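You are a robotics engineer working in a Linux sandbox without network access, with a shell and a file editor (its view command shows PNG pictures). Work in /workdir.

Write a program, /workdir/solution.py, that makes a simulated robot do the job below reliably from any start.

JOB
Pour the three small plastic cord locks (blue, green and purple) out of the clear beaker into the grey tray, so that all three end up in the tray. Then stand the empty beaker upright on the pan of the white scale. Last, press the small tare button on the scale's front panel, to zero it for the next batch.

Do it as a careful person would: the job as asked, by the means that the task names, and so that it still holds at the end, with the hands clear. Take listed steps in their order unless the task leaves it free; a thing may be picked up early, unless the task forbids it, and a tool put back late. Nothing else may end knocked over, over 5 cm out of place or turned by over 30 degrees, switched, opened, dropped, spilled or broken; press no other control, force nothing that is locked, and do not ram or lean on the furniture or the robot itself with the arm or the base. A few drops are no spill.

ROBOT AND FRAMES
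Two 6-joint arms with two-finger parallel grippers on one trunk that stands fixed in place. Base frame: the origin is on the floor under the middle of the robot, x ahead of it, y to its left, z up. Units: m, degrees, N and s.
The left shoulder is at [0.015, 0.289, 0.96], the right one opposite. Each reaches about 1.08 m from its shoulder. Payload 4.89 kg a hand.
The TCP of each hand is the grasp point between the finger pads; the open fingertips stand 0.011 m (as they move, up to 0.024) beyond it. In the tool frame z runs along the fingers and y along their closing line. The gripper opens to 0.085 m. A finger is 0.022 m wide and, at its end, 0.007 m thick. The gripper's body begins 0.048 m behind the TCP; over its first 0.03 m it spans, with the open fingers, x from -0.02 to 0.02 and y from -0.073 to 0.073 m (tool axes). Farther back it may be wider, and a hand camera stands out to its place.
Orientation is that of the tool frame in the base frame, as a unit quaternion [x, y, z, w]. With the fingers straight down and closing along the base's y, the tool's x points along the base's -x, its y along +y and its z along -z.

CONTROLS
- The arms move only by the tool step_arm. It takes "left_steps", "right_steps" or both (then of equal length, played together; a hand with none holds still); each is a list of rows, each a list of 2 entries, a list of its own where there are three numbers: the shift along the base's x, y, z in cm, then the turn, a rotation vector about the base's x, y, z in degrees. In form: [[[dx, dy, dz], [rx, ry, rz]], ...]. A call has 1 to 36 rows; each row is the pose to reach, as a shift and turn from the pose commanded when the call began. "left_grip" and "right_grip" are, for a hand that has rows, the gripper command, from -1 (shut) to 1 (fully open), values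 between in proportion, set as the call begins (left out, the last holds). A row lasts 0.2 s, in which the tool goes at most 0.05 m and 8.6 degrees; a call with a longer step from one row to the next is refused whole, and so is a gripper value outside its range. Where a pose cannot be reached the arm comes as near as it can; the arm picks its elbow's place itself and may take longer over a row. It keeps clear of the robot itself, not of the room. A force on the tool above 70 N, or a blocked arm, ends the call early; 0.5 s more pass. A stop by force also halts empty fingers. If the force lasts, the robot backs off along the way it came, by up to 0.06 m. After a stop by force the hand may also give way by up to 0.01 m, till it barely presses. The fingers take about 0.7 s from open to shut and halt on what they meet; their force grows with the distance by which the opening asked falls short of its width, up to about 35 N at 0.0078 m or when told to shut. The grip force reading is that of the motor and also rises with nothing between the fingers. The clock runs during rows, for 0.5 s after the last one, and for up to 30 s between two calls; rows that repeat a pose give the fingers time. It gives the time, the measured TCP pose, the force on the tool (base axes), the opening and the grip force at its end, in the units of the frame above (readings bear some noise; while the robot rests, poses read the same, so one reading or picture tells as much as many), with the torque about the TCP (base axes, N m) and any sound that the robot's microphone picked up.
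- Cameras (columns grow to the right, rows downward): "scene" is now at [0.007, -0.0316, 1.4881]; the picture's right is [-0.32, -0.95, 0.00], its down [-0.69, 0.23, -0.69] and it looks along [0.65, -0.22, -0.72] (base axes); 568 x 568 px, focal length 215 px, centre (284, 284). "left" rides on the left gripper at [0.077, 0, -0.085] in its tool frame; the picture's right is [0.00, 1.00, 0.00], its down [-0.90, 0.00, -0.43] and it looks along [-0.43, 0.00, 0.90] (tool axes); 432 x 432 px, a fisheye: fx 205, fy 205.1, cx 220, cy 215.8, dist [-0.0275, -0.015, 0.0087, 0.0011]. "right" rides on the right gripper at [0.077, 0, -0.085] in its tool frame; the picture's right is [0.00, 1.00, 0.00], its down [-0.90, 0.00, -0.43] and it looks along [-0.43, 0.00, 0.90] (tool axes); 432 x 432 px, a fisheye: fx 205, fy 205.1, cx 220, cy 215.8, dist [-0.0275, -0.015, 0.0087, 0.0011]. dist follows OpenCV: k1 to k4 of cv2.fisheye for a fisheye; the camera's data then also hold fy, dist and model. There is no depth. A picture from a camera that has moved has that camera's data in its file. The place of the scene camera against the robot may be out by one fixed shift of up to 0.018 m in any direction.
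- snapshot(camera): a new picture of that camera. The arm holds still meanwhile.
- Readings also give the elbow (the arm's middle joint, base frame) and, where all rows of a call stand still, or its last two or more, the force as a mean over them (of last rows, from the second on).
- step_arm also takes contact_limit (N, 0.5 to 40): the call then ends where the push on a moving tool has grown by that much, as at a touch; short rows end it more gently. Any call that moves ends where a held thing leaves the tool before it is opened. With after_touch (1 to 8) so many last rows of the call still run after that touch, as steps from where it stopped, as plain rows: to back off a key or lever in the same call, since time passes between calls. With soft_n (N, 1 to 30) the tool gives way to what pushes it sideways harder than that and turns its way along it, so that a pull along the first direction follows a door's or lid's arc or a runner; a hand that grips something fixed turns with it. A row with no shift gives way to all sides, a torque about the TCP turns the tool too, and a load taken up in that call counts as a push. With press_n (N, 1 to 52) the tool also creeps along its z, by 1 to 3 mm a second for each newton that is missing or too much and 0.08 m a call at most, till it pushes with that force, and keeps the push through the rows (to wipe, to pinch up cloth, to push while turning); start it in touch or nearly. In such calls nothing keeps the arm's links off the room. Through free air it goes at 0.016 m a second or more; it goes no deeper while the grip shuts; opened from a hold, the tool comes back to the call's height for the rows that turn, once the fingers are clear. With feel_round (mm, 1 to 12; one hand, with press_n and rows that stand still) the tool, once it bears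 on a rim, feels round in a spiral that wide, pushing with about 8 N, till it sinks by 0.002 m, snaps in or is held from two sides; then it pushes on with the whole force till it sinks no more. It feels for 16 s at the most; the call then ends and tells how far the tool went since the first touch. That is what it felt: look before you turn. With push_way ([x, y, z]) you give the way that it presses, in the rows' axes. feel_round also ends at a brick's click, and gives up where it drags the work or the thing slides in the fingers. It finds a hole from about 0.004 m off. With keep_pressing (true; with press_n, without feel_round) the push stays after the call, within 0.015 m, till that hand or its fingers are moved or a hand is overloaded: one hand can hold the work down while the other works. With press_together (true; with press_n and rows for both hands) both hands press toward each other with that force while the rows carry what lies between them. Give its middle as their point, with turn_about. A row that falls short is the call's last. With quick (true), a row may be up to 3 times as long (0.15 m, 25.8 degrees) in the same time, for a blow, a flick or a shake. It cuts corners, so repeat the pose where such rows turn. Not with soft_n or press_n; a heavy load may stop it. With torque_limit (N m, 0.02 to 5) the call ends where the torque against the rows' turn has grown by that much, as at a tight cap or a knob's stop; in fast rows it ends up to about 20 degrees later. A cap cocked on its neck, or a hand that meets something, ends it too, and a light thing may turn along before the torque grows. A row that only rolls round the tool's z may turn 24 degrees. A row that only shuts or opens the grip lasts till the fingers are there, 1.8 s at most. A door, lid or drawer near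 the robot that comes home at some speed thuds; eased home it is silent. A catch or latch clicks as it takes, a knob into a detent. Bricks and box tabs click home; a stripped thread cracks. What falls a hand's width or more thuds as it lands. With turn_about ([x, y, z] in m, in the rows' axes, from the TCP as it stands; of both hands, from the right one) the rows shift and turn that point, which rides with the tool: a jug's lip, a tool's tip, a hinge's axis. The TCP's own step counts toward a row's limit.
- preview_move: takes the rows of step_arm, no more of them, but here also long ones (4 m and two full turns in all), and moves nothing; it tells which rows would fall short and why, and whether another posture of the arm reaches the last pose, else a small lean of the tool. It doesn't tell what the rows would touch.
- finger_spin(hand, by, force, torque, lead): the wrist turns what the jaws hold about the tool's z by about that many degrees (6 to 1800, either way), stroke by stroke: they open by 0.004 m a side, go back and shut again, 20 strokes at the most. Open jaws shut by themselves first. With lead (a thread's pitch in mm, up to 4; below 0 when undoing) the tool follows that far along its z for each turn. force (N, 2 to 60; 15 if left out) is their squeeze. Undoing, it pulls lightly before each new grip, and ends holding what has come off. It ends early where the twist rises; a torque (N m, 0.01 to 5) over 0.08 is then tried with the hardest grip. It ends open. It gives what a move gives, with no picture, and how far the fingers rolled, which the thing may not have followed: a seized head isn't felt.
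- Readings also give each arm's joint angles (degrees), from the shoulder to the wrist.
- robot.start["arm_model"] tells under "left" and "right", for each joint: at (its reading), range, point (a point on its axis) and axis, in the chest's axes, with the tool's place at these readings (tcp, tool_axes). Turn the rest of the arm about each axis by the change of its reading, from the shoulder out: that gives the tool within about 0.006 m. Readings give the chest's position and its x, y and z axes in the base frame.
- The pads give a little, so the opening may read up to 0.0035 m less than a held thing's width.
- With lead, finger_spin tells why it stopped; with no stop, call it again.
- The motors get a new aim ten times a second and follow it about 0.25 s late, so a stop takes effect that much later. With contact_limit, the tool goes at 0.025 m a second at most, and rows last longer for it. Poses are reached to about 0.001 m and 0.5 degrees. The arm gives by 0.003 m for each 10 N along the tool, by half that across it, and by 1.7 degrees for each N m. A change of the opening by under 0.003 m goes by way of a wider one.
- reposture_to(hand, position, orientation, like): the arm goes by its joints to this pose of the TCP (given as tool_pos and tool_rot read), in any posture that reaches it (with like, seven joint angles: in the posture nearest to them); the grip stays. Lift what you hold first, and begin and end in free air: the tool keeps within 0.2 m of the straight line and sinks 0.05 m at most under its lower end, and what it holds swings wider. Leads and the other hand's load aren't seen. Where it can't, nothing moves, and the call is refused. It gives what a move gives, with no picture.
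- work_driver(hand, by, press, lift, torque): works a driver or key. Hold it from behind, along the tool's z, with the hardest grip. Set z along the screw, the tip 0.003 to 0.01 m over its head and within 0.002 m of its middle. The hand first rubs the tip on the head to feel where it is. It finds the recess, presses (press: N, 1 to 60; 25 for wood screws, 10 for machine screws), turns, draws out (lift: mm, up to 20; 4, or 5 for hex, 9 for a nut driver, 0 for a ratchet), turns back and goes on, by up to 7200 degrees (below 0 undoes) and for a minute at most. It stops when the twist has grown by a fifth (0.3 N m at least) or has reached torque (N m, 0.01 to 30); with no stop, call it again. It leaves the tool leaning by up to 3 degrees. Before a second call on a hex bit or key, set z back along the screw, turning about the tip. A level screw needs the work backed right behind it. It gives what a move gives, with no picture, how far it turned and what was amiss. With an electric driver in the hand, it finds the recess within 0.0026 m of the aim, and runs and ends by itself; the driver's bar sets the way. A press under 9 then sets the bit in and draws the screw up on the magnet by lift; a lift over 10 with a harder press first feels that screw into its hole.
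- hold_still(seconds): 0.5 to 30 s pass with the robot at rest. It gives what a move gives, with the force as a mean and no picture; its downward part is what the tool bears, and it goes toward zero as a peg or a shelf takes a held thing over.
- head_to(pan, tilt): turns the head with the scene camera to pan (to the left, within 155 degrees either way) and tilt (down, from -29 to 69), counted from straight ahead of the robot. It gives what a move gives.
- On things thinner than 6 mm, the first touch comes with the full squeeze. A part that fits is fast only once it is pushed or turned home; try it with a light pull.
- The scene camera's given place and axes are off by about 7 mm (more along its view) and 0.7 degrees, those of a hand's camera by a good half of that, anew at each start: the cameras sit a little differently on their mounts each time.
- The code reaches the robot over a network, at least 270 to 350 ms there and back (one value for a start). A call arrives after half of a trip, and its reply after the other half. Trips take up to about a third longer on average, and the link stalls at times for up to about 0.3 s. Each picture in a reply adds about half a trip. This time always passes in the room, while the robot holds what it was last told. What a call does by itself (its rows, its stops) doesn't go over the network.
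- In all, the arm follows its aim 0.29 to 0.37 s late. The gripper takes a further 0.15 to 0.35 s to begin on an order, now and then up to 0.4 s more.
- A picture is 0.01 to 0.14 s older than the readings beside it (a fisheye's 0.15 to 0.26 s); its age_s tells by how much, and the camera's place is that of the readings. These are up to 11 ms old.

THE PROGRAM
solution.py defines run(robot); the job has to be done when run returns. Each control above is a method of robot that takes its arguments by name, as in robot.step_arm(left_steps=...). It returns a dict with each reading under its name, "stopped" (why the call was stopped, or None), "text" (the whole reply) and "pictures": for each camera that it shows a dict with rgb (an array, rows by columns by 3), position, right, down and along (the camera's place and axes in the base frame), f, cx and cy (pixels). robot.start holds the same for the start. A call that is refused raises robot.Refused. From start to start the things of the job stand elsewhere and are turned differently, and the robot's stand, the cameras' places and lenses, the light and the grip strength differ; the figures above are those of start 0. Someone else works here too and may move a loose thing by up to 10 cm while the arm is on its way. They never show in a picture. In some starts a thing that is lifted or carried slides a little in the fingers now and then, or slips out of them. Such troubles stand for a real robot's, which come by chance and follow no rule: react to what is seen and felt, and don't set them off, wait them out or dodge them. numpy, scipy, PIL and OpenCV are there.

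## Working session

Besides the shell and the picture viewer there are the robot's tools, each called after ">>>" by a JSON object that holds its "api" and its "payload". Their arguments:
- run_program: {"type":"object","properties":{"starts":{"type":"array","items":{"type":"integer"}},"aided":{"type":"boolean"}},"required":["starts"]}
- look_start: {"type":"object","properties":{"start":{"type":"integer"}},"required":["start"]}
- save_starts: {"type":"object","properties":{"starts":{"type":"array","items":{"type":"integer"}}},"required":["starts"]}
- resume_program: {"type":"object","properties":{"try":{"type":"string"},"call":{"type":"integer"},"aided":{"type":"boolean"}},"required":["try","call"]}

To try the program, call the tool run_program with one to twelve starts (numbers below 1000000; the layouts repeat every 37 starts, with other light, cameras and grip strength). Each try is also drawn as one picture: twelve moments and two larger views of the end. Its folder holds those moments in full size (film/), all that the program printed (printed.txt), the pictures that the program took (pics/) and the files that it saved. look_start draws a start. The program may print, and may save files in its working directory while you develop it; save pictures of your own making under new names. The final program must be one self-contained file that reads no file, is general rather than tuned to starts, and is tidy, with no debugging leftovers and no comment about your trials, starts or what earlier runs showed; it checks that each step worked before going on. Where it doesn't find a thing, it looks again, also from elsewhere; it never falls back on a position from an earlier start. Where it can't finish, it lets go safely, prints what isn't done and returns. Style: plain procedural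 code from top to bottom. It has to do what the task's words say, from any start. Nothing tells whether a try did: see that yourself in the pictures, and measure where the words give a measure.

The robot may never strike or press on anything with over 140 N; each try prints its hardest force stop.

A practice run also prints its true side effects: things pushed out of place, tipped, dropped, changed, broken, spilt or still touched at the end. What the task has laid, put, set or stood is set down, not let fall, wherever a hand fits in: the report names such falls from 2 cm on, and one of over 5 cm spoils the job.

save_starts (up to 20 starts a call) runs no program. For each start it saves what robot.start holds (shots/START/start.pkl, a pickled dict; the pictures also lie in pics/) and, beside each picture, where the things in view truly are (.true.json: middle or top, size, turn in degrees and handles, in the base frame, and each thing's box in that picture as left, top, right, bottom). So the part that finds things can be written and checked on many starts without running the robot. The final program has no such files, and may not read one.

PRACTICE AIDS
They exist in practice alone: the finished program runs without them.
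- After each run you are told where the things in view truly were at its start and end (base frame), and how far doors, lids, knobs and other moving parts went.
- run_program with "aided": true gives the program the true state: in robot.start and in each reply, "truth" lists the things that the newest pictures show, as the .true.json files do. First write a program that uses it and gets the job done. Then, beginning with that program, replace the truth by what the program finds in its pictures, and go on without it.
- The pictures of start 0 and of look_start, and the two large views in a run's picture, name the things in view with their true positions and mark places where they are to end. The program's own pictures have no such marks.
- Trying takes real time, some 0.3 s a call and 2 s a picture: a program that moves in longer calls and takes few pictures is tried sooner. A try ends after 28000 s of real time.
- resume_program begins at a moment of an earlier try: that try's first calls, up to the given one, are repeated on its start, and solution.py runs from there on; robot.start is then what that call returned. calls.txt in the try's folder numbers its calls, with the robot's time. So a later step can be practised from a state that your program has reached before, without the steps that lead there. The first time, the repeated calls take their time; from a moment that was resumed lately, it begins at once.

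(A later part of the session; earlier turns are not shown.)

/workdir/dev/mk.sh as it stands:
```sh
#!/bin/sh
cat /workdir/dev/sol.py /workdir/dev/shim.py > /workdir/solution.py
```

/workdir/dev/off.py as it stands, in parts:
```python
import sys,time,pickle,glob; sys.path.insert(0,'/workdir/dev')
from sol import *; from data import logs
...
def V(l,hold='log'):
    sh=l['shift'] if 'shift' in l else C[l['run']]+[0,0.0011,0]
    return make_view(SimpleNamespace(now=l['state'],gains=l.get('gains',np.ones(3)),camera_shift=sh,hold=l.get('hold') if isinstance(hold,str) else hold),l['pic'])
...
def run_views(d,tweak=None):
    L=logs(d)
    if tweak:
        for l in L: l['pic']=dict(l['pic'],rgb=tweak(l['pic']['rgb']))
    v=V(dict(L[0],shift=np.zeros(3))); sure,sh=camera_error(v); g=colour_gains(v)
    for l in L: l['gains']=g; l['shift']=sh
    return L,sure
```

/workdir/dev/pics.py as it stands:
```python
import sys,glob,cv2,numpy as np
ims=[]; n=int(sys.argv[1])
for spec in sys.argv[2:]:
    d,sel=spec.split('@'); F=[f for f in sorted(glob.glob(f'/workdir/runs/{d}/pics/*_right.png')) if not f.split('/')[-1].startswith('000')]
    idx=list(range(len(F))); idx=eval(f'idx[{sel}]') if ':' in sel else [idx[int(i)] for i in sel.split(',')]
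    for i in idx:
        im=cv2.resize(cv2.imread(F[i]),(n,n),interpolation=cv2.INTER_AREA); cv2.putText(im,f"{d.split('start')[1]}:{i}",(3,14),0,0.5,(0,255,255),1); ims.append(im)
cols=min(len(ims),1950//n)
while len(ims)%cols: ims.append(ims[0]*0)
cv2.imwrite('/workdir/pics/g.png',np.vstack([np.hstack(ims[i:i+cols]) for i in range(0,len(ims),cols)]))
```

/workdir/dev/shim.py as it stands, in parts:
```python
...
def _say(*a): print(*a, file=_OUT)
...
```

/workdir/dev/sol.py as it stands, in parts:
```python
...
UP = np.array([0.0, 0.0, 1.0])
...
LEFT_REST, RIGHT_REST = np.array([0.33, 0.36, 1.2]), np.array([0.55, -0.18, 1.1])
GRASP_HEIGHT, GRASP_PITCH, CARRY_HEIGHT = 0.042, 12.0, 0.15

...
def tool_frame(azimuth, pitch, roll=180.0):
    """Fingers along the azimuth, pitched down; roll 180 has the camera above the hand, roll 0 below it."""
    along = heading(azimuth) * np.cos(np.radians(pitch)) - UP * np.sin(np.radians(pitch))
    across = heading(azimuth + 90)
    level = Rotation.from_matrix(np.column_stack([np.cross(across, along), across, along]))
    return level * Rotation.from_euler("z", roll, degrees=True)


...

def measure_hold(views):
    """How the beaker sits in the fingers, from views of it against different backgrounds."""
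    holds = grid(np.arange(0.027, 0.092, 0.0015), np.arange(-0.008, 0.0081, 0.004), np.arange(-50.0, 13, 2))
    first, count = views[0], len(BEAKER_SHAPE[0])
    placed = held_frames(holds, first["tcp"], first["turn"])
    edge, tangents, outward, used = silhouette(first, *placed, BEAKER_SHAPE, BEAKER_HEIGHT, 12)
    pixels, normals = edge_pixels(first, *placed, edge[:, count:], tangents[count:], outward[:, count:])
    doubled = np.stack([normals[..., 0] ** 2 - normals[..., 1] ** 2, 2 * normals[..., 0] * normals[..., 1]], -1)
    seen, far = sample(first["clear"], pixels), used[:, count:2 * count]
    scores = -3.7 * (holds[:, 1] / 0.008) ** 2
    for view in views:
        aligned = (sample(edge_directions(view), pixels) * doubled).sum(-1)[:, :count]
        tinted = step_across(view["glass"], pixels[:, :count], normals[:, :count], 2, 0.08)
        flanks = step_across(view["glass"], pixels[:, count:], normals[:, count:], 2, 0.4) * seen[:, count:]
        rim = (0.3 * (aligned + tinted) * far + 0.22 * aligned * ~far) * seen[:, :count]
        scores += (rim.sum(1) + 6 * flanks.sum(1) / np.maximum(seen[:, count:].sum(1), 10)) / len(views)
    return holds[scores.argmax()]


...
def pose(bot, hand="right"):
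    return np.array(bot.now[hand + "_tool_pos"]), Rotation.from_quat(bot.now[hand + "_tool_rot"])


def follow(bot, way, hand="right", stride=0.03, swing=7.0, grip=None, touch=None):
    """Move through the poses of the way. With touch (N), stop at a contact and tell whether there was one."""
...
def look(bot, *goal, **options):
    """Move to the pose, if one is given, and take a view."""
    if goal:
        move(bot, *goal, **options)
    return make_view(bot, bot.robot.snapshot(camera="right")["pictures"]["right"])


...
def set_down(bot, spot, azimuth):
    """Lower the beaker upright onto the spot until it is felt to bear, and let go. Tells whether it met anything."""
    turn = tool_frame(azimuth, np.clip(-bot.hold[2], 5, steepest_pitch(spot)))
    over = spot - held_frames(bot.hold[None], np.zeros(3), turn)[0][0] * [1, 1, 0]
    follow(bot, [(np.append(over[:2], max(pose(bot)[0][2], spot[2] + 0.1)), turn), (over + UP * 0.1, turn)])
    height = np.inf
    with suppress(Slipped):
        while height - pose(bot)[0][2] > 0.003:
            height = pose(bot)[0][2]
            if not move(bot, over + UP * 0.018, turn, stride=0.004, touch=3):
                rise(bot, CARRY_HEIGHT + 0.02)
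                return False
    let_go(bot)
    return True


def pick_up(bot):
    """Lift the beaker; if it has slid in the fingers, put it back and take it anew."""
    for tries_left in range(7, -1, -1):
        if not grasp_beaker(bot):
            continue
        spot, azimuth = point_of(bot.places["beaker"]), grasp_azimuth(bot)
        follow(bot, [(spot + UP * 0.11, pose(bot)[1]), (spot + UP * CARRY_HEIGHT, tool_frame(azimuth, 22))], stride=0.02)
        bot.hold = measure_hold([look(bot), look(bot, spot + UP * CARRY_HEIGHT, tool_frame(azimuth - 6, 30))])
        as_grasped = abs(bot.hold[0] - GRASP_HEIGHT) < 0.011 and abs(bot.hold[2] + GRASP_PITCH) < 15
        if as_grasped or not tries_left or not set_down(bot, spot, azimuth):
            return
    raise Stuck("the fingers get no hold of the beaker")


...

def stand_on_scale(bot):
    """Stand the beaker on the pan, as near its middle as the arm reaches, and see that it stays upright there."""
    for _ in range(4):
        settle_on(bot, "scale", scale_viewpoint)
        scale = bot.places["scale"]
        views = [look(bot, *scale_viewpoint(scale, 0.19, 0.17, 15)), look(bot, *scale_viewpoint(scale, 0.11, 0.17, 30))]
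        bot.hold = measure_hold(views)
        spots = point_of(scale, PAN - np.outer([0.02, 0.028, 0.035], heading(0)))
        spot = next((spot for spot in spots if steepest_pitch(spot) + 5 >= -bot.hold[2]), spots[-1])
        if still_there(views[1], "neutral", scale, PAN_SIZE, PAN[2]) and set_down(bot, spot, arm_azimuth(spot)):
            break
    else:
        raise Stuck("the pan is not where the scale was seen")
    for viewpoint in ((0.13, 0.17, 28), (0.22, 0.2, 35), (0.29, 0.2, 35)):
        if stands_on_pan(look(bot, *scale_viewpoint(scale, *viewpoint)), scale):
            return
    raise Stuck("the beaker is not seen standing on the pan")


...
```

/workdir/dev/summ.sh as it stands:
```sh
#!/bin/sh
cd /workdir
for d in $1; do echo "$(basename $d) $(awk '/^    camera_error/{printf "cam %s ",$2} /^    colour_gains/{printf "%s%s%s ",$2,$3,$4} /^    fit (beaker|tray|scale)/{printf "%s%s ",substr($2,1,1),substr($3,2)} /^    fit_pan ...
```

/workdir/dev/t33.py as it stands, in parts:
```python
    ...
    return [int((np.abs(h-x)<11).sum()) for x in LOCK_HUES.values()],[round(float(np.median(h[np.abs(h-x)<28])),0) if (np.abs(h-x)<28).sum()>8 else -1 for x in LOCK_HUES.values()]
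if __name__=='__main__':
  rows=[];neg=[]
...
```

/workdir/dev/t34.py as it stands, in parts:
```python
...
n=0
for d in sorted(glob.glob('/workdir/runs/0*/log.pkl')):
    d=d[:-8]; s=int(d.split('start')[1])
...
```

```bash
cd /workdir && cat > dev/t35.py <<'EOF'
import sys,inspect; sys.path.insert(0,'/workdir/dev')
from off import *
import sol
np.set_printoptions(linewidth=200,suppress=True,precision=3)
def variant(*reps):
    src=inspect.getsource(sol.measure_hold)
    for a,b in reps: assert a in src; src=src.replace(a,b)
    g=dict(vars(sol)); exec(src,g); return g['measure_hold']
try: CASES=pickle.load(open('/tmp/holds.pkl','rb'))
except FileNotFoundError:
    CASES=[]
    for d in sorted(glob.glob('/workdir/runs/0*/log.pkl')):
        d=d[:-8]
        try: L,_=run_views(d[9:])
        except Exception as e: continue
        for l in L:
            if l['tag'] in('pick_up','stand_on_scale') and l.get('hold') is not None and L[l['i']-1]['tag']==l['tag'] and 'T' in l and 'beaker' in l['T']:
                v=V(l); c=v['turn'].inv().apply(np.array(l['T']['beaker']['centre'])-v['tcp'])
                CASES.append((d[14:],l['tag'],L[l['i']-1],l,c,l['T']['beaker']['tilt'],np.degrees(-np.arcsin(v['turn'].apply(UP)[2]))))
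    pickle.dump(CASES,open('/tmp/holds.pkl','wb'))
if __name__=='__main__':
    ext=variant(('0.027, 0.092','0.027, 0.101'))
    print(len(CASES))
    for d,tag,a,b,c,tilt,pitch in CASES:
        if np.linalg.norm(c)>.014:
            vs=[V(a),V(b)]
            print(d,tag,b['i'],'centre',c,'tilts',a['T']['beaker']['tilt'],tilt,'lean~%.0f'%(tilt-pitch),'| old',measure_hold(vs)*[1e3,1e3,1],'ext',ext(vs)*[1e3,1e3,1])
EOF
python dev/t35.py; python dev/pics.py 432 025_start45@3,4 021_start55@3,4
```

```text
129
010_start13 pick_up 7 centre [-0.029 -0.     0.007] tilts 2 7 lean~-23 | old [ 76.5   0.  -10. ] ext [ 76.5   0.  -10. ]
016_start201 pick_up 4 centre [-0.025 -0.     0.01 ] tilts 6 13 lean~-17 | old [69.  4. -8.] ext [69.  4. -8.]
021_start55 pick_up 4 centre [-0.042  0.     0.01 ] tilts 5 13 lean~-17 | old [ 91.5   4.  -12. ] ext [100.5   4.  -26. ]
025_start45 pick_up 4 centre [-0.048 -0.     0.018] tilts 2 6 lean~-24 | old [91.5  0.  -6. ] ext [100.5   0.  -20. ]
```

View /workdir/pics/g.png

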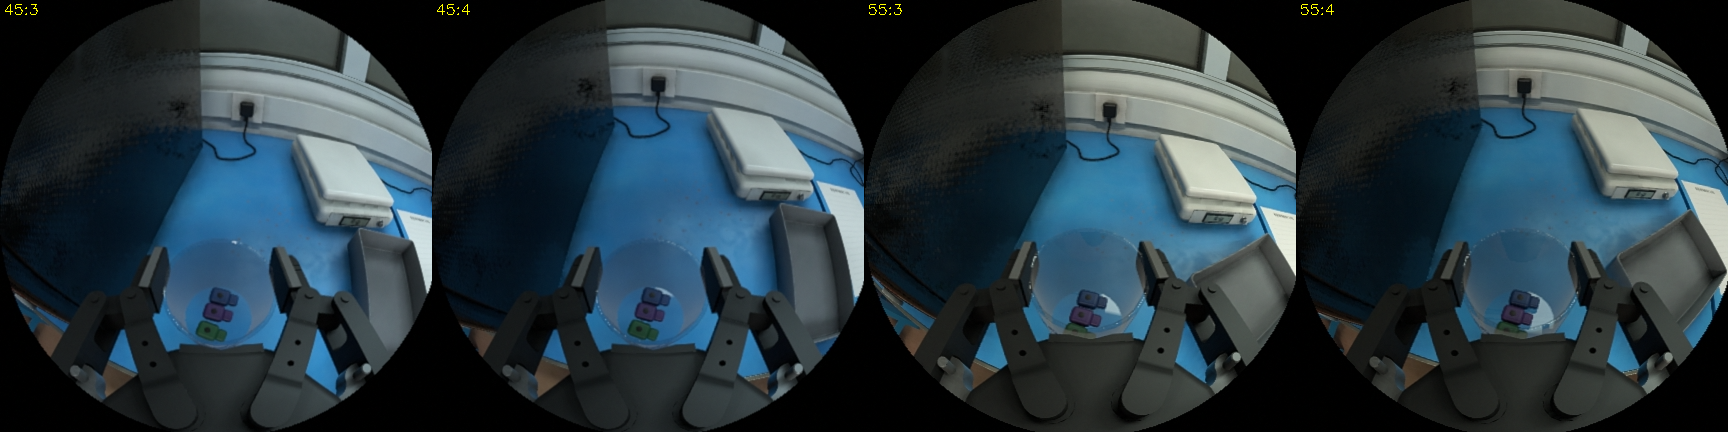

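```bash
cd /workdir && cp dev/sol.py dev/sol_026.py && python - <<'EOF'
s=open('dev/sol.py').read()
def rep(a,b):
    global s
    assert s.count(a)==1,(a,s.count(a)); s=s.replace(a,b)
rep('GRASP_HEIGHT, GRASP_PITCH, CARRY_HEIGHT = 0.042, 12.0, 0.15','GRASP_HEIGHT, GRASP_PITCH, CARRY_HEIGHT, CARRY_PITCH = 0.042, 12.0, 0.15, 22.0')
rep('''    follow(bot, [(np.append(over[:2], max(pose(bot)[0][2], spot[2] + 0.1)), turn), (over + UP * 0.1, turn)])
''','''    hover = over + UP * max(0.1, bot.hold[0] + 0.03)
    follow(bot, [(np.append(over[:2], max(pose(bot)[0][2], hover[2])), turn), (hover, turn)])
''')
rep('''    """Lift the beaker; if it has slid in the fingers, put it back and take it anew."""''',
    '''    """Lift the beaker. If it has slid in the fingers, it hangs about plumb: put it back so and take it anew."""''')
rep('''        follow(bot, [(spot + UP * 0.11, pose(bot)[1]), (spot + UP * CARRY_HEIGHT, tool_frame(azimuth, 22))], stride=0.02)
        bot.hold = measure_hold([look(bot), look(bot, spot + UP * CARRY_HEIGHT, tool_frame(azimuth - 6, 30))])
''','''        lifted = spot + UP * CARRY_HEIGHT
        follow(bot, [(spot + UP * 0.11, pose(bot)[1]), (lifted, tool_frame(azimuth, CARRY_PITCH))], stride=0.02)
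        bot.hold = measure_hold([look(bot), look(bot, lifted, tool_frame(azimuth - 6, CARRY_PITCH + 8))])
''')
rep('''        if as_grasped or not tries_left or not set_down(bot, spot, azimuth):
            return
''','''        if as_grasped or not tries_left:
            return
        bot.hold[2] = min(bot.hold[2], -CARRY_PITCH)
        if not set_down(bot, spot, azimuth):
            return
''')
open('dev/sol.py','w').write(s)
EOF
sh dev/mk.sh; cat >> solution.py <<'EOF'

_gb = grasp_beaker; _H = [0.092, 0.075]
def grasp_beaker(bot):
    global GRASP_HEIGHT
    if _H: GRASP_HEIGHT = _H.pop(0); _say('FAKED deep grasp', GRASP_HEIGHT)
    try: return _gb(bot)
    finally: GRASP_HEIGHT = 0.042
EOF
```

```text
(no output)
```

>>> {"api": "run_program", "payload": {"starts": [82,50], "aided": true}}

```text
start 82: the program ran to its end; ended at 142 s after 79 calls; force stops 0; side effects: none; picture: runs/027_start82/film.png
truly, at the start (base frame, m): beaker middle [0.58, 0.149, 0.845], turned -90.0 degrees; sample tray middle [0.629, -0.109, 0.822], turned -2.0 degrees; cord lock middle [0.562, 0.15, 0.809], turned -92.0 degrees; cord lock middle [0.58, 0.15, 0.809], turned -90.0 degrees; cord lock middle [0.598, 0.15, 0.809], turned -88.0 degrees; parts scale pan top [0.909, -0.052, 0.864], turned -82.0 degrees; computer power button middle [0.508, 0.318, 0.923], slid to -0.0 (shut 0.0, open 0.003); computer middle [0.738, 0.36, 1.012], turned -90.0 degrees
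truly, at the end (base frame, m): beaker middle [0.89, -0.054, 0.909], turned -92.0 degrees; sample tray middle [0.629, -0.109, 0.822], turned -2.0 degrees; cord lock middle [0.581, -0.162, 0.809], turned -126.0 degrees; cord lock middle [0.589, -0.141, 0.812], turned 162.0 degrees; cord lock middle [0.62, -0.166, 0.809], turned 5.0 degrees; parts scale pan top [0.909, -0.052, 0.864], turned -82.0 degrees; computer power button middle [0.508, 0.318, 0.923], slid to -0.0 (shut 0.0, open 0.003); log sheet middle [0.73, -0.35, 0.8]; pull tester up button middle [0.564, 0.647, 0.954], slid to -0.0 (shut 0.0, open 0.003); computer middle [0.738, 0.36, 1.012], turned -90.0 degrees
truly, parts that move: computer power button slides from 0 (shut) to 3 (open) mm: -0 at the start, -0 to -0 on the way, -0 at the end; pull tester up button slides from 0 (shut) to 3 (open) mm: -0 at the start, -0 to -0 on the way, -0 at the end; parts scale tare button slides from 0 (shut) to 3 (open) mm: -0 at the start, -0 to 2.6 on the way, -0 at the end; computer bench fourth door turns from 0 (shut) to 100 (open) degrees: 0 at the start, 0 to 0 on the way, 0 at the end
Done: the cord locks are in the tray, the beaker stands on the scale and the scale reads zero.
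pics 23 cpu 5

start 50: the program ran to its end; ended at 141 s after 79 calls; force stops 0; side effects: none; picture: runs/027_start50/film.png
truly, at the start (base frame, m): beaker middle [0.68, 0.149, 0.845], turned -90.0 degrees; sample tray middle [0.698, -0.088, 0.823], turned -22.0 degrees; cord lock middle [0.662, 0.15, 0.809], turned -92.0 degrees; cord lock middle [0.68, 0.15, 0.809], turned -90.0 degrees; cord lock middle [0.698, 0.15, 0.809], turned -88.0 degrees; parts scale pan top [1.009, -0.052, 0.864], turned -82.0 degrees; computer power button middle [0.608, 0.318, 0.923], slid to -0.0 (shut 0.0, open 0.003); computer middle [0.838, 0.36, 1.012], turned -90.0 degrees; log sheet middle [0.83, -0.35, 0.8]
truly, at the end (base frame, m): beaker middle [0.984, -0.057, 0.909], turned -94.0 degrees; sample tray middle [0.698, -0.088, 0.823], turned -22.0 degrees; cord lock middle [0.71, -0.152, 0.81], turned 135.0 degrees; cord lock middle [0.671, -0.135, 0.81], turned -153.0 degrees; cord lock middle [0.704, -0.101, 0.81], turned 54.0 degrees; parts scale pan top [1.008, -0.053, 0.864], turned -81.0 degrees; computer power button middle [0.608, 0.318, 0.923], slid to -0.0 (shut 0.0, open 0.003); log sheet middle [0.83, -0.35, 0.8]
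truly, parts that move: computer power button slides from 0 (shut) to 3 (open) mm: -0 at the start, -0 to -0 on the way, -0 at the end; parts scale tare button slides from 0 (shut) to 3 (open) mm: -0 at the start, -0 to 2.7 on the way, -0 at the end; computer bench fourth door turns from 0 (shut) to 100 (open) degrees: 0 at the start, 0 to 0 on the way, 0 at the end
Done: the cord locks are in the tray, the beaker stands on the scale and the scale reads zero.
pics 23 cpu 5
```

```bash
cd /workdir && sh dev/summ.sh 'runs/027_*'; for s in 82 50; do grep -E "FAKED|in hand|measure_hold| set_down \[|fit beaker" runs/027_start$s/notes.txt | head -23 | cut -c1-135; done
```

```text
027_start50 cam 1.06 [1.02,0.99,1.0] b.82 t.62 s.49 b.70 b.67 h87,-6 b.67 b.70 h76.5,-6 b.71 b.70 h42,-12 t.61 st1.00 t.61 L3 s.48 h42,-10 st1.00 True t.67 s.48 p.61 i26 click p.63 i19 
027_start82 cam 1.03 [0.96,1.0,1.04] b.78 t.73 s.47 b.69 b.70 h87,-6 b.64 b.72 h72,-2 b.64 b.71 h43.5,-12 t.54 st1.00 t.49 L3 s.48 h42,-12 st1.00 True t.74 s.50 p.66 i27 click p.63 i18.5 
    fit beaker 0.78 [0.581, 0.15, 0.0] err [0.5, 1.0]
FAKED deep grasp 0.092
    fit beaker 0.69 [0.579, 0.15, 0.0] err [-1.5, 0.5]
    fit beaker 0.70 [0.58, 0.149, 0.0] err [0.0, 0.0]
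    in hand [-0.045, 0.0, 0.012] tilt 10
    in hand [-0.046, 0.001, 0.012] tilt 18
    measure_hold [0.087, 0.0, -6.0]
  t26.8 set_down [0.5799, 0.1483, 0.9181] [47.0, 42.0, 0.0, 76.0, 1.0, -122.0, 15.0] gap 0.0677 [1.0, 0.0, -0.9]   
  t29.0 set_down [0.58, 0.1487, 0.8969] [47.0, 43.0, 0.0, 77.0, 4.0, -122.0, 15.0] gap 0.0677 [-0.1, 0.7, 1.1]  stopped in row 7 (right
  t30.4 set_down [0.5799, 0.1492, 0.8968] [47.0, 43.0, 0.0, 76.0, 3.0, -122.0, 15.0] gap 0.0677 [-0.1, 0.1, 0.6]  stopped in row 2 (rig
FAKED deep grasp 0.075
    fit beaker 0.64 [0.561, 0.144, 0.0] err [-2.5, -0.5]
    fit beaker 0.72 [0.563, 0.144, 0.0] err [0.0, -0.5]
    in hand [-0.029, -0.0, 0.007] tilt 10
    in hand [-0.029, 0.0, 0.007] tilt 18
    measure_hold [0.072, 0.0, -2.0]
  t49.8 set_down [0.5624, 0.1445, 0.9014] [48.0, 42.0, 0.0, 79.0, 3.0, -123.0, 16.0] gap 0.067 [-0.1, 0.2, 0.4]   
  t52.3 set_down [0.5635, 0.1435, 0.8805] [48.0, 43.0, 0.0, 80.0, 6.0, -123.0, 15.0] gap 0.067 [0.8, -0.7, 1.0]  stopped in row 8 (righ
  t53.6 set_down [0.5634, 0.1435, 0.8805] [48.0, 43.0, 0.0, 80.0, 6.0, -123.0, 15.0] gap 0.067 [-0.1, 1.0, 1.0]  stopped in row 2 (righ
    fit beaker 0.64 [0.551, 0.145, 0.0] err [1.0, 2.5]
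    fit beaker 0.71 [0.551, 0.142, 0.0] err [0.5, 0.0]
    in hand [0.002, -0.0, -0.0] tilt 10
    in hand [0.002, -0.0, -0.001] tilt 18
    fit beaker 0.82 [0.677, 0.147, 0.0] err [-3.0, -2.5]
FAKED deep grasp 0.092
    fit beaker 0.70 [0.678, 0.15, 0.0] err [-2.5, 0.5]
    fit beaker 0.67 [0.678, 0.148, 0.0] err [-2.0, -1.5]
    in hand [-0.046, -0.0, 0.014] tilt 10
    in hand [-0.046, 0.001, 0.014] tilt 18
    measure_hold [0.087, 0.0, -6.0]
  t26.4 set_down [0.6772, 0.1469, 0.9184] [41.0, 48.0, 0.0, 62.0, -4.0, -117.0, 12.0] gap 0.0684 [-1.0, -0.1, -0.9]   
  t28.7 set_down [0.6779, 0.1471, 0.8976] [41.0, 50.0, 0.0, 64.0, -2.0, -116.0, 12.0] gap 0.0676 [-0.2, 0.3, 0.4]  stopped in row 7 (ri
  t30.1 set_down [0.6779, 0.147, 0.8974] [41.0, 50.0, 0.0, 64.0, -2.0, -117.0, 12.0] gap 0.0676 [0.7, 1.1, 0.8]  stopped in row 3 (righ
FAKED deep grasp 0.075
    fit beaker 0.67 [0.662, 0.142, 0.0] err [-2.5, -1.0]
    fit beaker 0.70 [0.663, 0.142, 0.0] err [-1.5, -1.5]
    in hand [-0.031, 0.0, 0.008] tilt 8
    in hand [-0.032, -0.0, 0.008] tilt 16
    measure_hold [0.0765, 0.0, -6.0]
  t49.1 set_down [0.6628, 0.1421, 0.907] [41.0, 47.0, 0.0, 66.0, -1.0, -117.0, 12.0] gap 0.0665 [0.8, 0.0, 0.0]   
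  t51.6 set_down [0.6628, 0.1404, 0.8812] [41.0, 49.0, 0.0, 68.0, 2.0, -117.0, 12.0] gap 0.0665 [0.4, 0.1, 1.6]  stopped in row 9 (righ
  t53.0 set_down [0.6629, 0.1408, 0.8811] [41.0, 49.0, 0.0, 68.0, 2.0, -117.0, 12.0] gap 0.0665 [0.5, 0.2, 2.1]  stopped in row 3 (righ
    fit beaker 0.71 [0.651, 0.138, 0.0] err [-2.5, -1.0]
    fit beaker 0.70 [0.652, 0.138, 0.0] err [-1.0, -1.0]
    in hand [0.003, -0.0, 0.001] tilt 10
    in hand [0.003, 0.001, 0.001] tilt 18
```

```bash
cd /workdir && cp dev/sol.py solution.py && python -m py_compile solution.py && wc -l solution.py && md5sum solution.py
```

```text
779 solution.py
3d2bbad3cf086e5efa1c50ade6beef99  solution.py
```

>>> {"api": "run_program", "payload": {"starts": [1037,1038,1039,1040,1041,1042,1043,1044,1045,1046,1047,1048]}}

```text
start 1037: the program ran to its end; ended at 95 s after 48 calls; force stops 0; side effects: none; picture: runs/028_start1037/film.png
truly, at the start (base frame, m): beaker middle [0.63, 0.149, 0.845], turned -90.0 degrees; sample tray middle [0.662, -0.095, 0.822], turned -124.0 degrees; cord lock middle [0.612, 0.15, 0.809], turned -92.0 degrees; cord lock middle [0.63, 0.15, 0.809], turned -90.0 degrees; cord lock middle [0.648, 0.15, 0.809], turned -88.0 degrees; parts scale pan top [0.959, -0.052, 0.864], turned -82.0 degrees; computer power button middle [0.558, 0.318, 0.923], slid to -0.0 (shut 0.0, open 0.003); computer middle [0.788, 0.36, 1.012], turned -90.0 degrees
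truly, at the end (base frame, m): beaker middle [0.939, -0.051, 0.909], turned -88.0 degrees; sample tray middle [0.662, -0.095, 0.822], turned -124.0 degrees; cord lock middle [0.646, -0.174, 0.809], turned -68.0 degrees; cord lock middle [0.663, -0.154, 0.812], turned -64.0 degrees; cord lock middle [0.632, -0.118, 0.809], turned 177.0 degrees; parts scale pan top [0.959, -0.052, 0.864], turned -82.0 degrees; computer power button middle [0.558, 0.318, 0.923], slid to -0.0 (shut 0.0, open 0.003); log sheet middle [0.78, -0.35, 0.8]
truly, parts that move: computer power button slides from 0 (shut) to 3 (open) mm: -0 at the start, -0 to -0 on the way, -0 at the end; parts scale tare button slides from 0 (shut) to 3 (open) mm: -0 at the start, -0 to 2.5 on the way, -0 at the end; computer bench fourth door turns from 0 (shut) to 100 (open) degrees: 0 at the start, 0 to 0 on the way, 0 at the end
Done: the cord locks are in the tray, the beaker stands on the scale and the scale reads zero.

start 1038: the program ran to its end; ended at 91 s after 48 calls; force stops 0; side effects: none; picture: runs/028_start1038/film.png
truly, at the start (base frame, m): beaker middle [0.63, 0.199, 0.845], turned -90.0 degrees; sample tray middle [0.629, -0.028, 0.823], turned 172.0 degrees; cord lock middle [0.612, 0.2, 0.809], turned -92.0 degrees; cord lock middle [0.63, 0.2, 0.809], turned -90.0 degrees; cord lock middle [0.648, 0.2, 0.809], turned -88.0 degrees; parts scale pan top [0.959, -0.002, 0.864], turned -82.0 degrees; computer power button middle [0.558, 0.368, 0.923], slid to -0.0 (shut 0.0, open 0.003); computer middle [0.788, 0.41, 1.012], turned -90.0 degrees
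truly, at the end (base frame, m): beaker middle [0.935, -0.008, 0.909], turned -90.0 degrees; sample tray middle [0.629, -0.028, 0.823], turned 172.0 degrees; cord lock middle [0.645, -0.083, 0.81], turned -90.0 degrees; cord lock middle [0.607, -0.05, 0.81], turned 146.0 degrees; cord lock middle [0.605, -0.01, 0.81], turned 53.0 degrees; parts scale pan top [0.959, -0.002, 0.864], turned -82.0 degrees; computer power button middle [0.558, 0.368, 0.923], slid to -0.0 (shut 0.0, open 0.003); log sheet middle [0.78, -0.3, 0.8]
truly, parts that move: computer power button slides from 0 (shut) to 3 (open) mm: -0 at the start, -0 to -0 on the way, -0 at the end; parts scale tare button slides from 0 (shut) to 3 (open) mm: -0 at the start, -0 to 2.8 on the way, -0 at the end; computer bench fourth door turns from 0 (shut) to 100 (open) degrees: 0 at the start, 0 to 0 on the way, 0 at the end
Done: the cord locks are in the tray, the beaker stands on the scale and the scale reads zero.

start 1039: the program ran to its end; ended at 94 s after 48 calls; force stops 0; side effects: none; picture: runs/028_start1039/film.png
truly, at the start (base frame, m): beaker middle [0.68, 0.099, 0.845], turned -90.0 degrees; sample tray middle [0.707, -0.161, 0.822], turned -81.0 degrees; cord lock middle [0.662, 0.1, 0.809], turned -92.0 degrees; cord lock middle [0.698, 0.1, 0.809], turned -88.0 degrees; parts scale pan top [1.009, -0.102, 0.864], turned -82.0 degrees; computer power button middle [0.608, 0.268, 0.923], slid to -0.0 (shut 0.0, open 0.003)
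truly, at the end (base frame, m): beaker middle [0.989, -0.104, 0.909], turned -91.0 degrees; sample tray middle [0.707, -0.161, 0.822], turned -81.0 degrees; cord lock middle [0.709, -0.182, 0.812], turned -177.0 degrees; cord lock middle [0.676, -0.166, 0.812], turned 143.0 degrees; parts scale pan top [1.009, -0.102, 0.864], turned -82.0 degrees; computer power button middle [0.608, 0.268, 0.923], slid to -0.0 (shut 0.0, open 0.003)
truly, parts that move: computer power button slides from 0 (shut) to 3 (open) mm: -0 at the start, -0 to -0 on the way, -0 at the end; parts scale tare button slides from 0 (shut) to 3 (open) mm: -0 at the start, -0 to 2.6 on the way, -0 at the end; computer bench fourth door turns from 0 (shut) to 100 (open) degrees: 0 at the start, 0 to 0 on the way, 0 at the end
Done: the cord locks are in the tray, the beaker stands on the scale and the scale reads zero.

start 1040: the program ran to its end; ended at 97 s after 48 calls; force stops 0; side effects: none; picture: runs/028_start1040/film.png
truly, at the start (base frame, m): beaker middle [0.68, 0.199, 0.845], turned -90.0 degrees; sample tray middle [0.686, -0.059, 0.823], turned -106.0 degrees; cord lock middle [0.662, 0.2, 0.809], turned -92.0 degrees; cord lock middle [0.68, 0.2, 0.809], turned -90.0 degrees; cord lock middle [0.698, 0.2, 0.809], turned -88.0 degrees; parts scale pan top [1.009, -0.002, 0.864], turned -82.0 degrees; computer power button middle [0.608, 0.368, 0.923], slid to -0.0 (shut 0.0, open 0.003); computer middle [0.838, 0.41, 1.012], turned -90.0 degrees
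truly, at the end (base frame, m): beaker middle [0.983, -0.006, 0.909], turned -85.0 degrees; sample tray middle [0.686, -0.059, 0.823], turned -106.0 degrees; cord lock middle [0.653, -0.143, 0.81], turned 133.0 degrees; cord lock middle [0.685, -0.087, 0.81], turned 96.0 degrees; parts scale pan top [1.009, -0.002, 0.864], turned -82.0 degrees; computer power button middle [0.608, 0.368, 0.923], slid to -0.0 (shut 0.0, open 0.003); log sheet middle [0.83, -0.3, 0.8]
truly, parts that move: computer power button slides from 0 (shut) to 3 (open) mm: -0 at the start, -0 to -0 on the way, -0 at the end; parts scale tare button slides from 0 (shut) to 3 (open) mm: -0 at the start, -0 to 2.4 on the way, -0 at the end; computer bench fourth door turns from 0 (shut) to 100 (open) degrees: 0 at the start, 0 to 0 on the way, 0 at the end
Done: the cord locks are in the tray, the beaker stands on the scale and the scale reads zero.

start 1041: the program ran to its end; ended at 99 s after 50 calls; force stops 0; side effects: none; picture: runs/028_start1041/film.png
truly, at the start (base frame, m): beaker middle [0.68, 0.149, 0.845], turned -90.0 degrees; sample tray middle [0.681, -0.128, 0.823], turned -11.0 degrees; cord lock middle [0.662, 0.15, 0.809], turned -92.0 degrees; cord lock middle [0.68, 0.15, 0.809], turned -90.0 degrees; parts scale pan top [1.009, -0.052, 0.864], turned -82.0 degrees; computer power button middle [0.608, 0.318, 0.923], slid to -0.0 (shut 0.0, open 0.003)
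truly, at the end (base frame, m): beaker middle [0.984, -0.055, 0.909], turned -93.0 degrees; sample tray middle [0.681, -0.128, 0.823], turned -11.0 degrees; cord lock middle [0.672, -0.132, 0.813], turned -166.0 degrees; cord lock middle [0.662, -0.068, 0.81], turned -71.0 degrees; cord lock middle [0.656, -0.165, 0.81], turned 78.0 degrees; parts scale pan top [1.009, -0.052, 0.864], turned -82.0 degrees; computer power button middle [0.608, 0.318, 0.923], slid to -0.0 (shut 0.0, open 0.003); log sheet middle [0.83, -0.35, 0.8]
truly, parts that move: computer power button slides from 0 (shut) to 3 (open) mm: -0 at the start, -0 to -0 on the way, -0 at the end; parts scale tare button slides from 0 (shut) to 3 (open) mm: -0 at the start, -0 to 2.7 on the way, -0 at the end; computer bench fourth door turns from 0 (shut) to 100 (open) degrees: 0 at the start, 0 to 0 on the way, 0 at the end
Done: the cord locks are in the tray, the beaker stands on the scale and the scale reads zero.

start 1042: the program ran to its end; ended at 96 s after 48 calls; force stops 0; side effects: none; picture: runs/028_start1042/film.png
truly, at the start (base frame, m): beaker middle [0.58, 0.199, 0.845], turned -90.0 degrees; sample tray middle [0.616, -0.046, 0.822], turned 171.0 degrees; cord lock middle [0.562, 0.2, 0.809], turned -92.0 degrees; cord lock middle [0.58, 0.2, 0.809], turned -90.0 degrees; cord lock middle [0.598, 0.2, 0.809], turned -88.0 degrees; parts scale pan top [0.909, -0.002, 0.864], turned -82.0 degrees; computer power button middle [0.508, 0.368, 0.923], slid to -0.0 (shut 0.0, open 0.003); computer middle [0.738, 0.41, 1.012], turned -90.0 degrees
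truly, at the end (base frame, m): beaker middle [0.886, -0.007, 0.909], turned -89.0 degrees; sample tray middle [0.616, -0.046, 0.822], turned 171.0 degrees; cord lock middle [0.604, -0.101, 0.809], turned -93.0 degrees; cord lock middle [0.571, -0.086, 0.809], turned -96.0 degrees; cord lock middle [0.607, -0.067, 0.812], turned 153.0 degrees; parts scale pan top [0.909, -0.002, 0.864], turned -82.0 degrees; computer power button middle [0.508, 0.368, 0.923], slid to -0.0 (shut 0.0, open 0.003); log sheet middle [0.73, -0.3, 0.8]; computer middle [0.738, 0.41, 1.012], turned -90.0 degrees
truly, parts that move: computer power button slides from 0 (shut) to 3 (open) mm: -0 at the start, -0 to -0 on the way, -0 at the end; parts scale tare button slides from 0 (shut) to 3 (open) mm: -0 at the start, -0 to 2.6 on the way, -0 at the end; computer bench fourth door turns from 0 (shut) to 100 (open) degrees: 0 at the start, 0 to 0 on the way, 0 at the end
Done: the cord locks are in the tray, the beaker stands on the scale and the scale reads zero.

start 1043: the program ran to its end; ended at 115 s after 64 calls; force stops 0; side effects: none; picture: runs/028_start1043/film.png
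truly, at the start (base frame, m): beaker middle [0.68, 0.149, 0.845], turned -90.0 degrees; sample tray middle [0.674, -0.083, 0.823], turned 21.0 degrees; cord lock middle [0.662, 0.15, 0.809], turned -92.0 degrees; cord lock middle [0.68, 0.15, 0.809], turned -90.0 degrees; cord lock middle [0.698, 0.15, 0.809], turned -88.0 degrees; parts scale pan top [1.009, -0.052, 0.864], turned -82.0 degrees; computer power button middle [0.608, 0.318, 0.923], slid to -0.0 (shut 0.0, open 0.003); computer middle [0.838, 0.36, 1.012], turned -90.0 degrees; log sheet middle [0.83, -0.35, 0.8]
truly, at the end (base frame, m): beaker middle [0.988, -0.058, 0.909], turned -95.0 degrees; sample tray middle [0.674, -0.083, 0.823], turned 21.0 degrees; cord lock middle [0.675, -0.149, 0.81], turned -158.0 degrees; cord lock middle [0.632, -0.135, 0.818], turned -179.0 degrees; cord lock middle [0.674, -0.122, 0.81], turned 116.0 degrees; parts scale pan top [1.009, -0.052, 0.864], turned -82.0 degrees; computer power button middle [0.608, 0.318, 0.923], slid to -0.0 (shut 0.0, open 0.003); log sheet middle [0.83, -0.35, 0.8]
truly, parts that move: computer power button slides from 0 (shut) to 3 (open) mm: -0 at the start, -0 to -0 on the way, -0 at the end; parts scale tare button slides from 0 (shut) to 3 (open) mm: -0 at the start, -0 to 2.6 on the way, -0 at the end; computer bench fourth door turns from 0 (shut) to 100 (open) degrees: 0 at the start, 0 to 0 on the way, 0 at the end
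Done: the cord locks are in the tray, the beaker stands on the scale and the scale reads zero.

start 1044: the program ran to its end; ended at 95 s after 48 calls; force stops 0; side effects: none; picture: runs/028_start1044/film.png
truly, at the start (base frame, m): beaker middle [0.58, 0.149, 0.845], turned -90.0 degrees; sample tray middle [0.629, -0.109, 0.822], turned -2.0 degrees; cord lock middle [0.562, 0.15, 0.809], turned -92.0 degrees; cord lock middle [0.58, 0.15, 0.809], turned -90.0 degrees; cord lock middle [0.598, 0.15, 0.809], turned -88.0 degrees; parts scale pan top [0.909, -0.052, 0.864], turned -82.0 degrees; computer power button middle [0.508, 0.318, 0.923], slid to -0.0 (shut 0.0, open 0.003); computer middle [0.738, 0.36, 1.012], turned -90.0 degrees
truly, at the end (base frame, m): beaker middle [0.893, -0.052, 0.909], turned -93.0 degrees; sample tray middle [0.629, -0.109, 0.822], turned -2.0 degrees; cord lock middle [0.602, -0.16, 0.809], turned 124.0 degrees; cord lock middle [0.61, -0.136, 0.812], turned 115.0 degrees; cord lock middle [0.629, -0.172, 0.818], turned -175.0 degrees; parts scale pan top [0.909, -0.052, 0.864], turned -82.0 degrees; computer power button middle [0.508, 0.318, 0.923], slid to -0.0 (shut 0.0, open 0.003); log sheet middle [0.73, -0.35, 0.8]; pull tester up button middle [0.564, 0.647, 0.954], slid to -0.0 (shut 0.0, open 0.003); computer middle [0.738, 0.36, 1.012], turned -90.0 degrees
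truly, parts that move: computer power button slides from 0 (shut) to 3 (open) mm: -0 at the start, -0 to -0 on the way, -0 at the end; pull tester up button slides from 0 (shut) to 3 (open) mm: -0 at the start, -0 to -0 on the way, -0 at the end; parts scale tare button slides from 0 (shut) to 3 (open) mm: -0 at the start, -0 to 2.6 on the way, -0 at the end; computer bench fourth door turns from 0 (shut) to 100 (open) degrees: 0 at the start, 0 to 0 on the way, 0 at the end
Done: the cord locks are in the tray, the beaker stands on the scale and the scale reads zero.

start 1045: the program ran to its end; ended at 93 s after 48 calls; force stops 0; side effects: none; picture: runs/028_start1045/film.png
truly, at the start (base frame, m): beaker middle [0.63, 0.099, 0.845], turned -90.0 degrees; sample tray middle [0.635, -0.123, 0.823], turned -14.0 degrees; cord lock middle [0.612, 0.1, 0.809], turned -92.0 degrees; cord lock middle [0.63, 0.1, 0.809], turned -90.0 degrees; cord lock middle [0.648, 0.1, 0.809], turned -88.0 degrees; parts scale pan top [0.959, -0.102, 0.864], turned -82.0 degrees; computer power button middle [0.558, 0.268, 0.923], slid to -0.0 (shut 0.0, open 0.003); computer middle [0.788, 0.31, 1.012], turned -90.0 degrees
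truly, at the end (base frame, m): beaker middle [0.938, -0.102, 0.909], turned -92.0 degrees; sample tray middle [0.635, -0.123, 0.823], turned -14.0 degrees; cord lock middle [0.584, -0.166, 0.813], turned -96.0 degrees; cord lock middle [0.596, -0.137, 0.81], turned -67.0 degrees; cord lock middle [0.66, -0.164, 0.813], turned -52.0 degrees; parts scale pan top [0.959, -0.102, 0.864], turned -82.0 degrees; computer power button middle [0.558, 0.268, 0.923], slid to -0.0 (shut 0.0, open 0.003); log sheet middle [0.78, -0.4, 0.8]; pull tester up button middle [0.614, 0.597, 0.954], slid to -0.0 (shut 0.0, open 0.003)
truly, parts that move: computer power button slides from 0 (shut) to 3 (open) mm: -0 at the start, -0 to -0 on the way, -0 at the end; pull tester up button slides from 0 (shut) to 3 (open) mm: -0 at the start, -0 to -0 on the way, -0 at the end; parts scale tare button slides from 0 (shut) to 3 (open) mm: -0 at the start, -0 to 2.7 on the way, -0 at the end; computer bench fourth door turns from 0 (shut) to 100 (open) degrees: 0 at the start, 0 to 0 on the way, 0 at the end
Done: the cord locks are in the tray, the beaker stands on the scale and the scale reads zero.

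start 1046: the program ran to its end; ended at 99 s after 48 calls; force stops 0; side effects: none; picture: runs/028_start1046/film.png
truly, at the start (base frame, m): beaker middle [0.63, 0.149, 0.845], turned -90.0 degrees; sample tray middle [0.668, -0.1, 0.822], turned -97.0 degrees; cord lock middle [0.612, 0.15, 0.809], turned -92.0 degrees; cord lock middle [0.63, 0.15, 0.809], turned -90.0 degrees; cord lock middle [0.648, 0.15, 0.809], turned -88.0 degrees; parts scale pan top [0.959, -0.052, 0.864], turned -82.0 degrees; computer power button middle [0.558, 0.318, 0.923], slid to -0.0 (shut 0.0, open 0.003); computer middle [0.788, 0.36, 1.012], turned -90.0 degrees; log sheet middle [0.78, -0.35, 0.8]
truly, at the end (base frame, m): beaker middle [0.936, -0.059, 0.909], turned -91.0 degrees; sample tray middle [0.668, -0.1, 0.822], turned -97.0 degrees; cord lock middle [0.679, -0.17, 0.812], turned -66.0 degrees; cord lock middle [0.646, -0.162, 0.809], turned -22.0 degrees; cord lock middle [0.647, -0.14, 0.815], turned -128.0 degrees; parts scale pan top [0.959, -0.052, 0.864], turned -82.0 degrees; computer power button middle [0.558, 0.318, 0.923], slid to -0.0 (shut 0.0, open 0.003); log sheet middle [0.78, -0.35, 0.8]
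truly, parts that move: computer power button slides from 0 (shut) to 3 (open) mm: -0 at the start, -0 to -0 on the way, -0 at the end; parts scale tare button slides from 0 (shut) to 3 (open) mm: -0 at the start, -0 to 2.6 on the way, -0 at the end; computer bench fourth door turns from 0 (shut) to 100 (open) degrees: 0 at the start, 0 to 0 on the way, 0 at the end
Done: the cord locks are in the tray, the beaker stands on the scale and the scale reads zero.

start 1047: the program ran to its end; ended at 94 s after 48 calls; force stops 0; side effects: none; picture: runs/028_start1047/film.png
truly, at the start (base frame, m): beaker middle [0.58, 0.149, 0.845], turned -90.0 degrees; sample tray middle [0.604, -0.082, 0.823], turned -130.0 degrees; cord lock middle [0.562, 0.15, 0.809], turned -92.0 degrees; cord lock middle [0.58, 0.15, 0.809], turned -90.0 degrees; cord lock middle [0.598, 0.15, 0.809], turned -88.0 degrees; parts scale pan top [0.909, -0.052, 0.864], turned -82.0 degrees; computer power button middle [0.508, 0.318, 0.923], slid to -0.0 (shut 0.0, open 0.003); log sheet middle [0.73, -0.35, 0.8]; computer middle [0.738, 0.36, 1.012], turned -90.0 degrees
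truly, at the end (base frame, m): beaker middle [0.885, -0.054, 0.909], turned -86.0 degrees; sample tray middle [0.604, -0.082, 0.823], turned -130.0 degrees; cord lock middle [0.578, -0.146, 0.81], turned 108.0 degrees; cord lock middle [0.567, -0.113, 0.81], turned 163.0 degrees; cord lock middle [0.597, -0.093, 0.813], turned 155.0 degrees; parts scale pan top [0.909, -0.052, 0.864], turned -82.0 degrees; computer power button middle [0.508, 0.318, 0.923], slid to -0.0 (shut 0.0, open 0.003); log sheet middle [0.73, -0.35, 0.8]; pull tester up button middle [0.564, 0.647, 0.954], slid to -0.0 (shut 0.0, open 0.003); computer middle [0.738, 0.36, 1.012], turned -90.0 degrees
truly, parts that move: computer power button slides from 0 (shut) to 3 (open) mm: -0 at the start, -0 to -0 on the way, -0 at the end; pull tester up button slides from 0 (shut) to 3 (open) mm: -0 at the start, -0 to -0 on the way, -0 at the end; parts scale tare button slides from 0 (shut) to 3 (open) mm: -0 at the start, -0 to 2.6 on the way, -0 at the end; computer bench fourth door turns from 0 (shut) to 100 (open) degrees: 0 at the start, 0 to 0 on the way, 0 at the end
Done: the cord locks are in the tray, the beaker stands on the scale and the scale reads zero.

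start 1048: the program ran to its end; ended at 96 s after 48 calls; force stops 0; side effects: none; picture: runs/028_start1048/film.png
truly, at the start (base frame, m): beaker middle [0.58, 0.149, 0.845], turned -90.0 degrees; sample tray middle [0.609, -0.091, 0.822], turned 108.0 degrees; cord lock middle [0.562, 0.15, 0.809], turned -92.0 degrees; cord lock middle [0.58, 0.15, 0.809], turned -90.0 degrees; cord lock middle [0.598, 0.15, 0.809], turned -88.0 degrees; parts scale pan top [0.909, -0.052, 0.864], turned -82.0 degrees; computer power button middle [0.508, 0.318, 0.923], slid to -0.0 (shut 0.0, open 0.003); computer middle [0.738, 0.36, 1.012], turned -90.0 degrees; log sheet middle [0.73, -0.35, 0.8]
truly, at the end (base frame, m): beaker middle [0.884, -0.056, 0.909], turned -88.0 degrees; sample tray middle [0.609, -0.091, 0.822], turned 108.0 degrees; cord lock middle [0.565, -0.133, 0.812], turned -173.0 degrees; cord lock middle [0.592, -0.115, 0.809], turned 42.0 degrees; cord lock middle [0.622, -0.11, 0.809], turned 126.0 degrees; parts scale pan top [0.909, -0.052, 0.864], turned -82.0 degrees; computer power button middle [0.508, 0.318, 0.923], slid to -0.0 (shut 0.0, open 0.003); log sheet middle [0.73, -0.35, 0.8]; pull tester up button middle [0.564, 0.647, 0.954], slid to -0.0 (shut 0.0, open 0.003); computer middle [0.738, 0.36, 1.012], turned -90.0 degrees
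truly, parts that move: computer power button slides from 0 (shut) to 3 (open) mm: -0 at the start, -0 to -0 on the way, -0 at the end; pull tester up button slides from 0 (shut) to 3 (open) mm: -0 at the start, -0 to -0 on the way, -0 at the end; parts scale tare button slides from 0 (shut) to 3 (open) mm: -0 at the start, -0 to 2.6 on the way, -0 at the end; computer bench fourth door turns from 0 (shut) to 100 (open) degrees: 0 at the start, 0 to 0 on the way, 0 at the end
Done: the cord locks are in the tray, the beaker stands on the scale and the scale reads zero.
```

```bash
cd /workdir && python dev/pics.py 380 028_start1039@7,11,12,13,14 028_start1040@7,11,12,13,14 028_start1041@7,8,13 028_start1043@3,7
```

```text
(no output)
```

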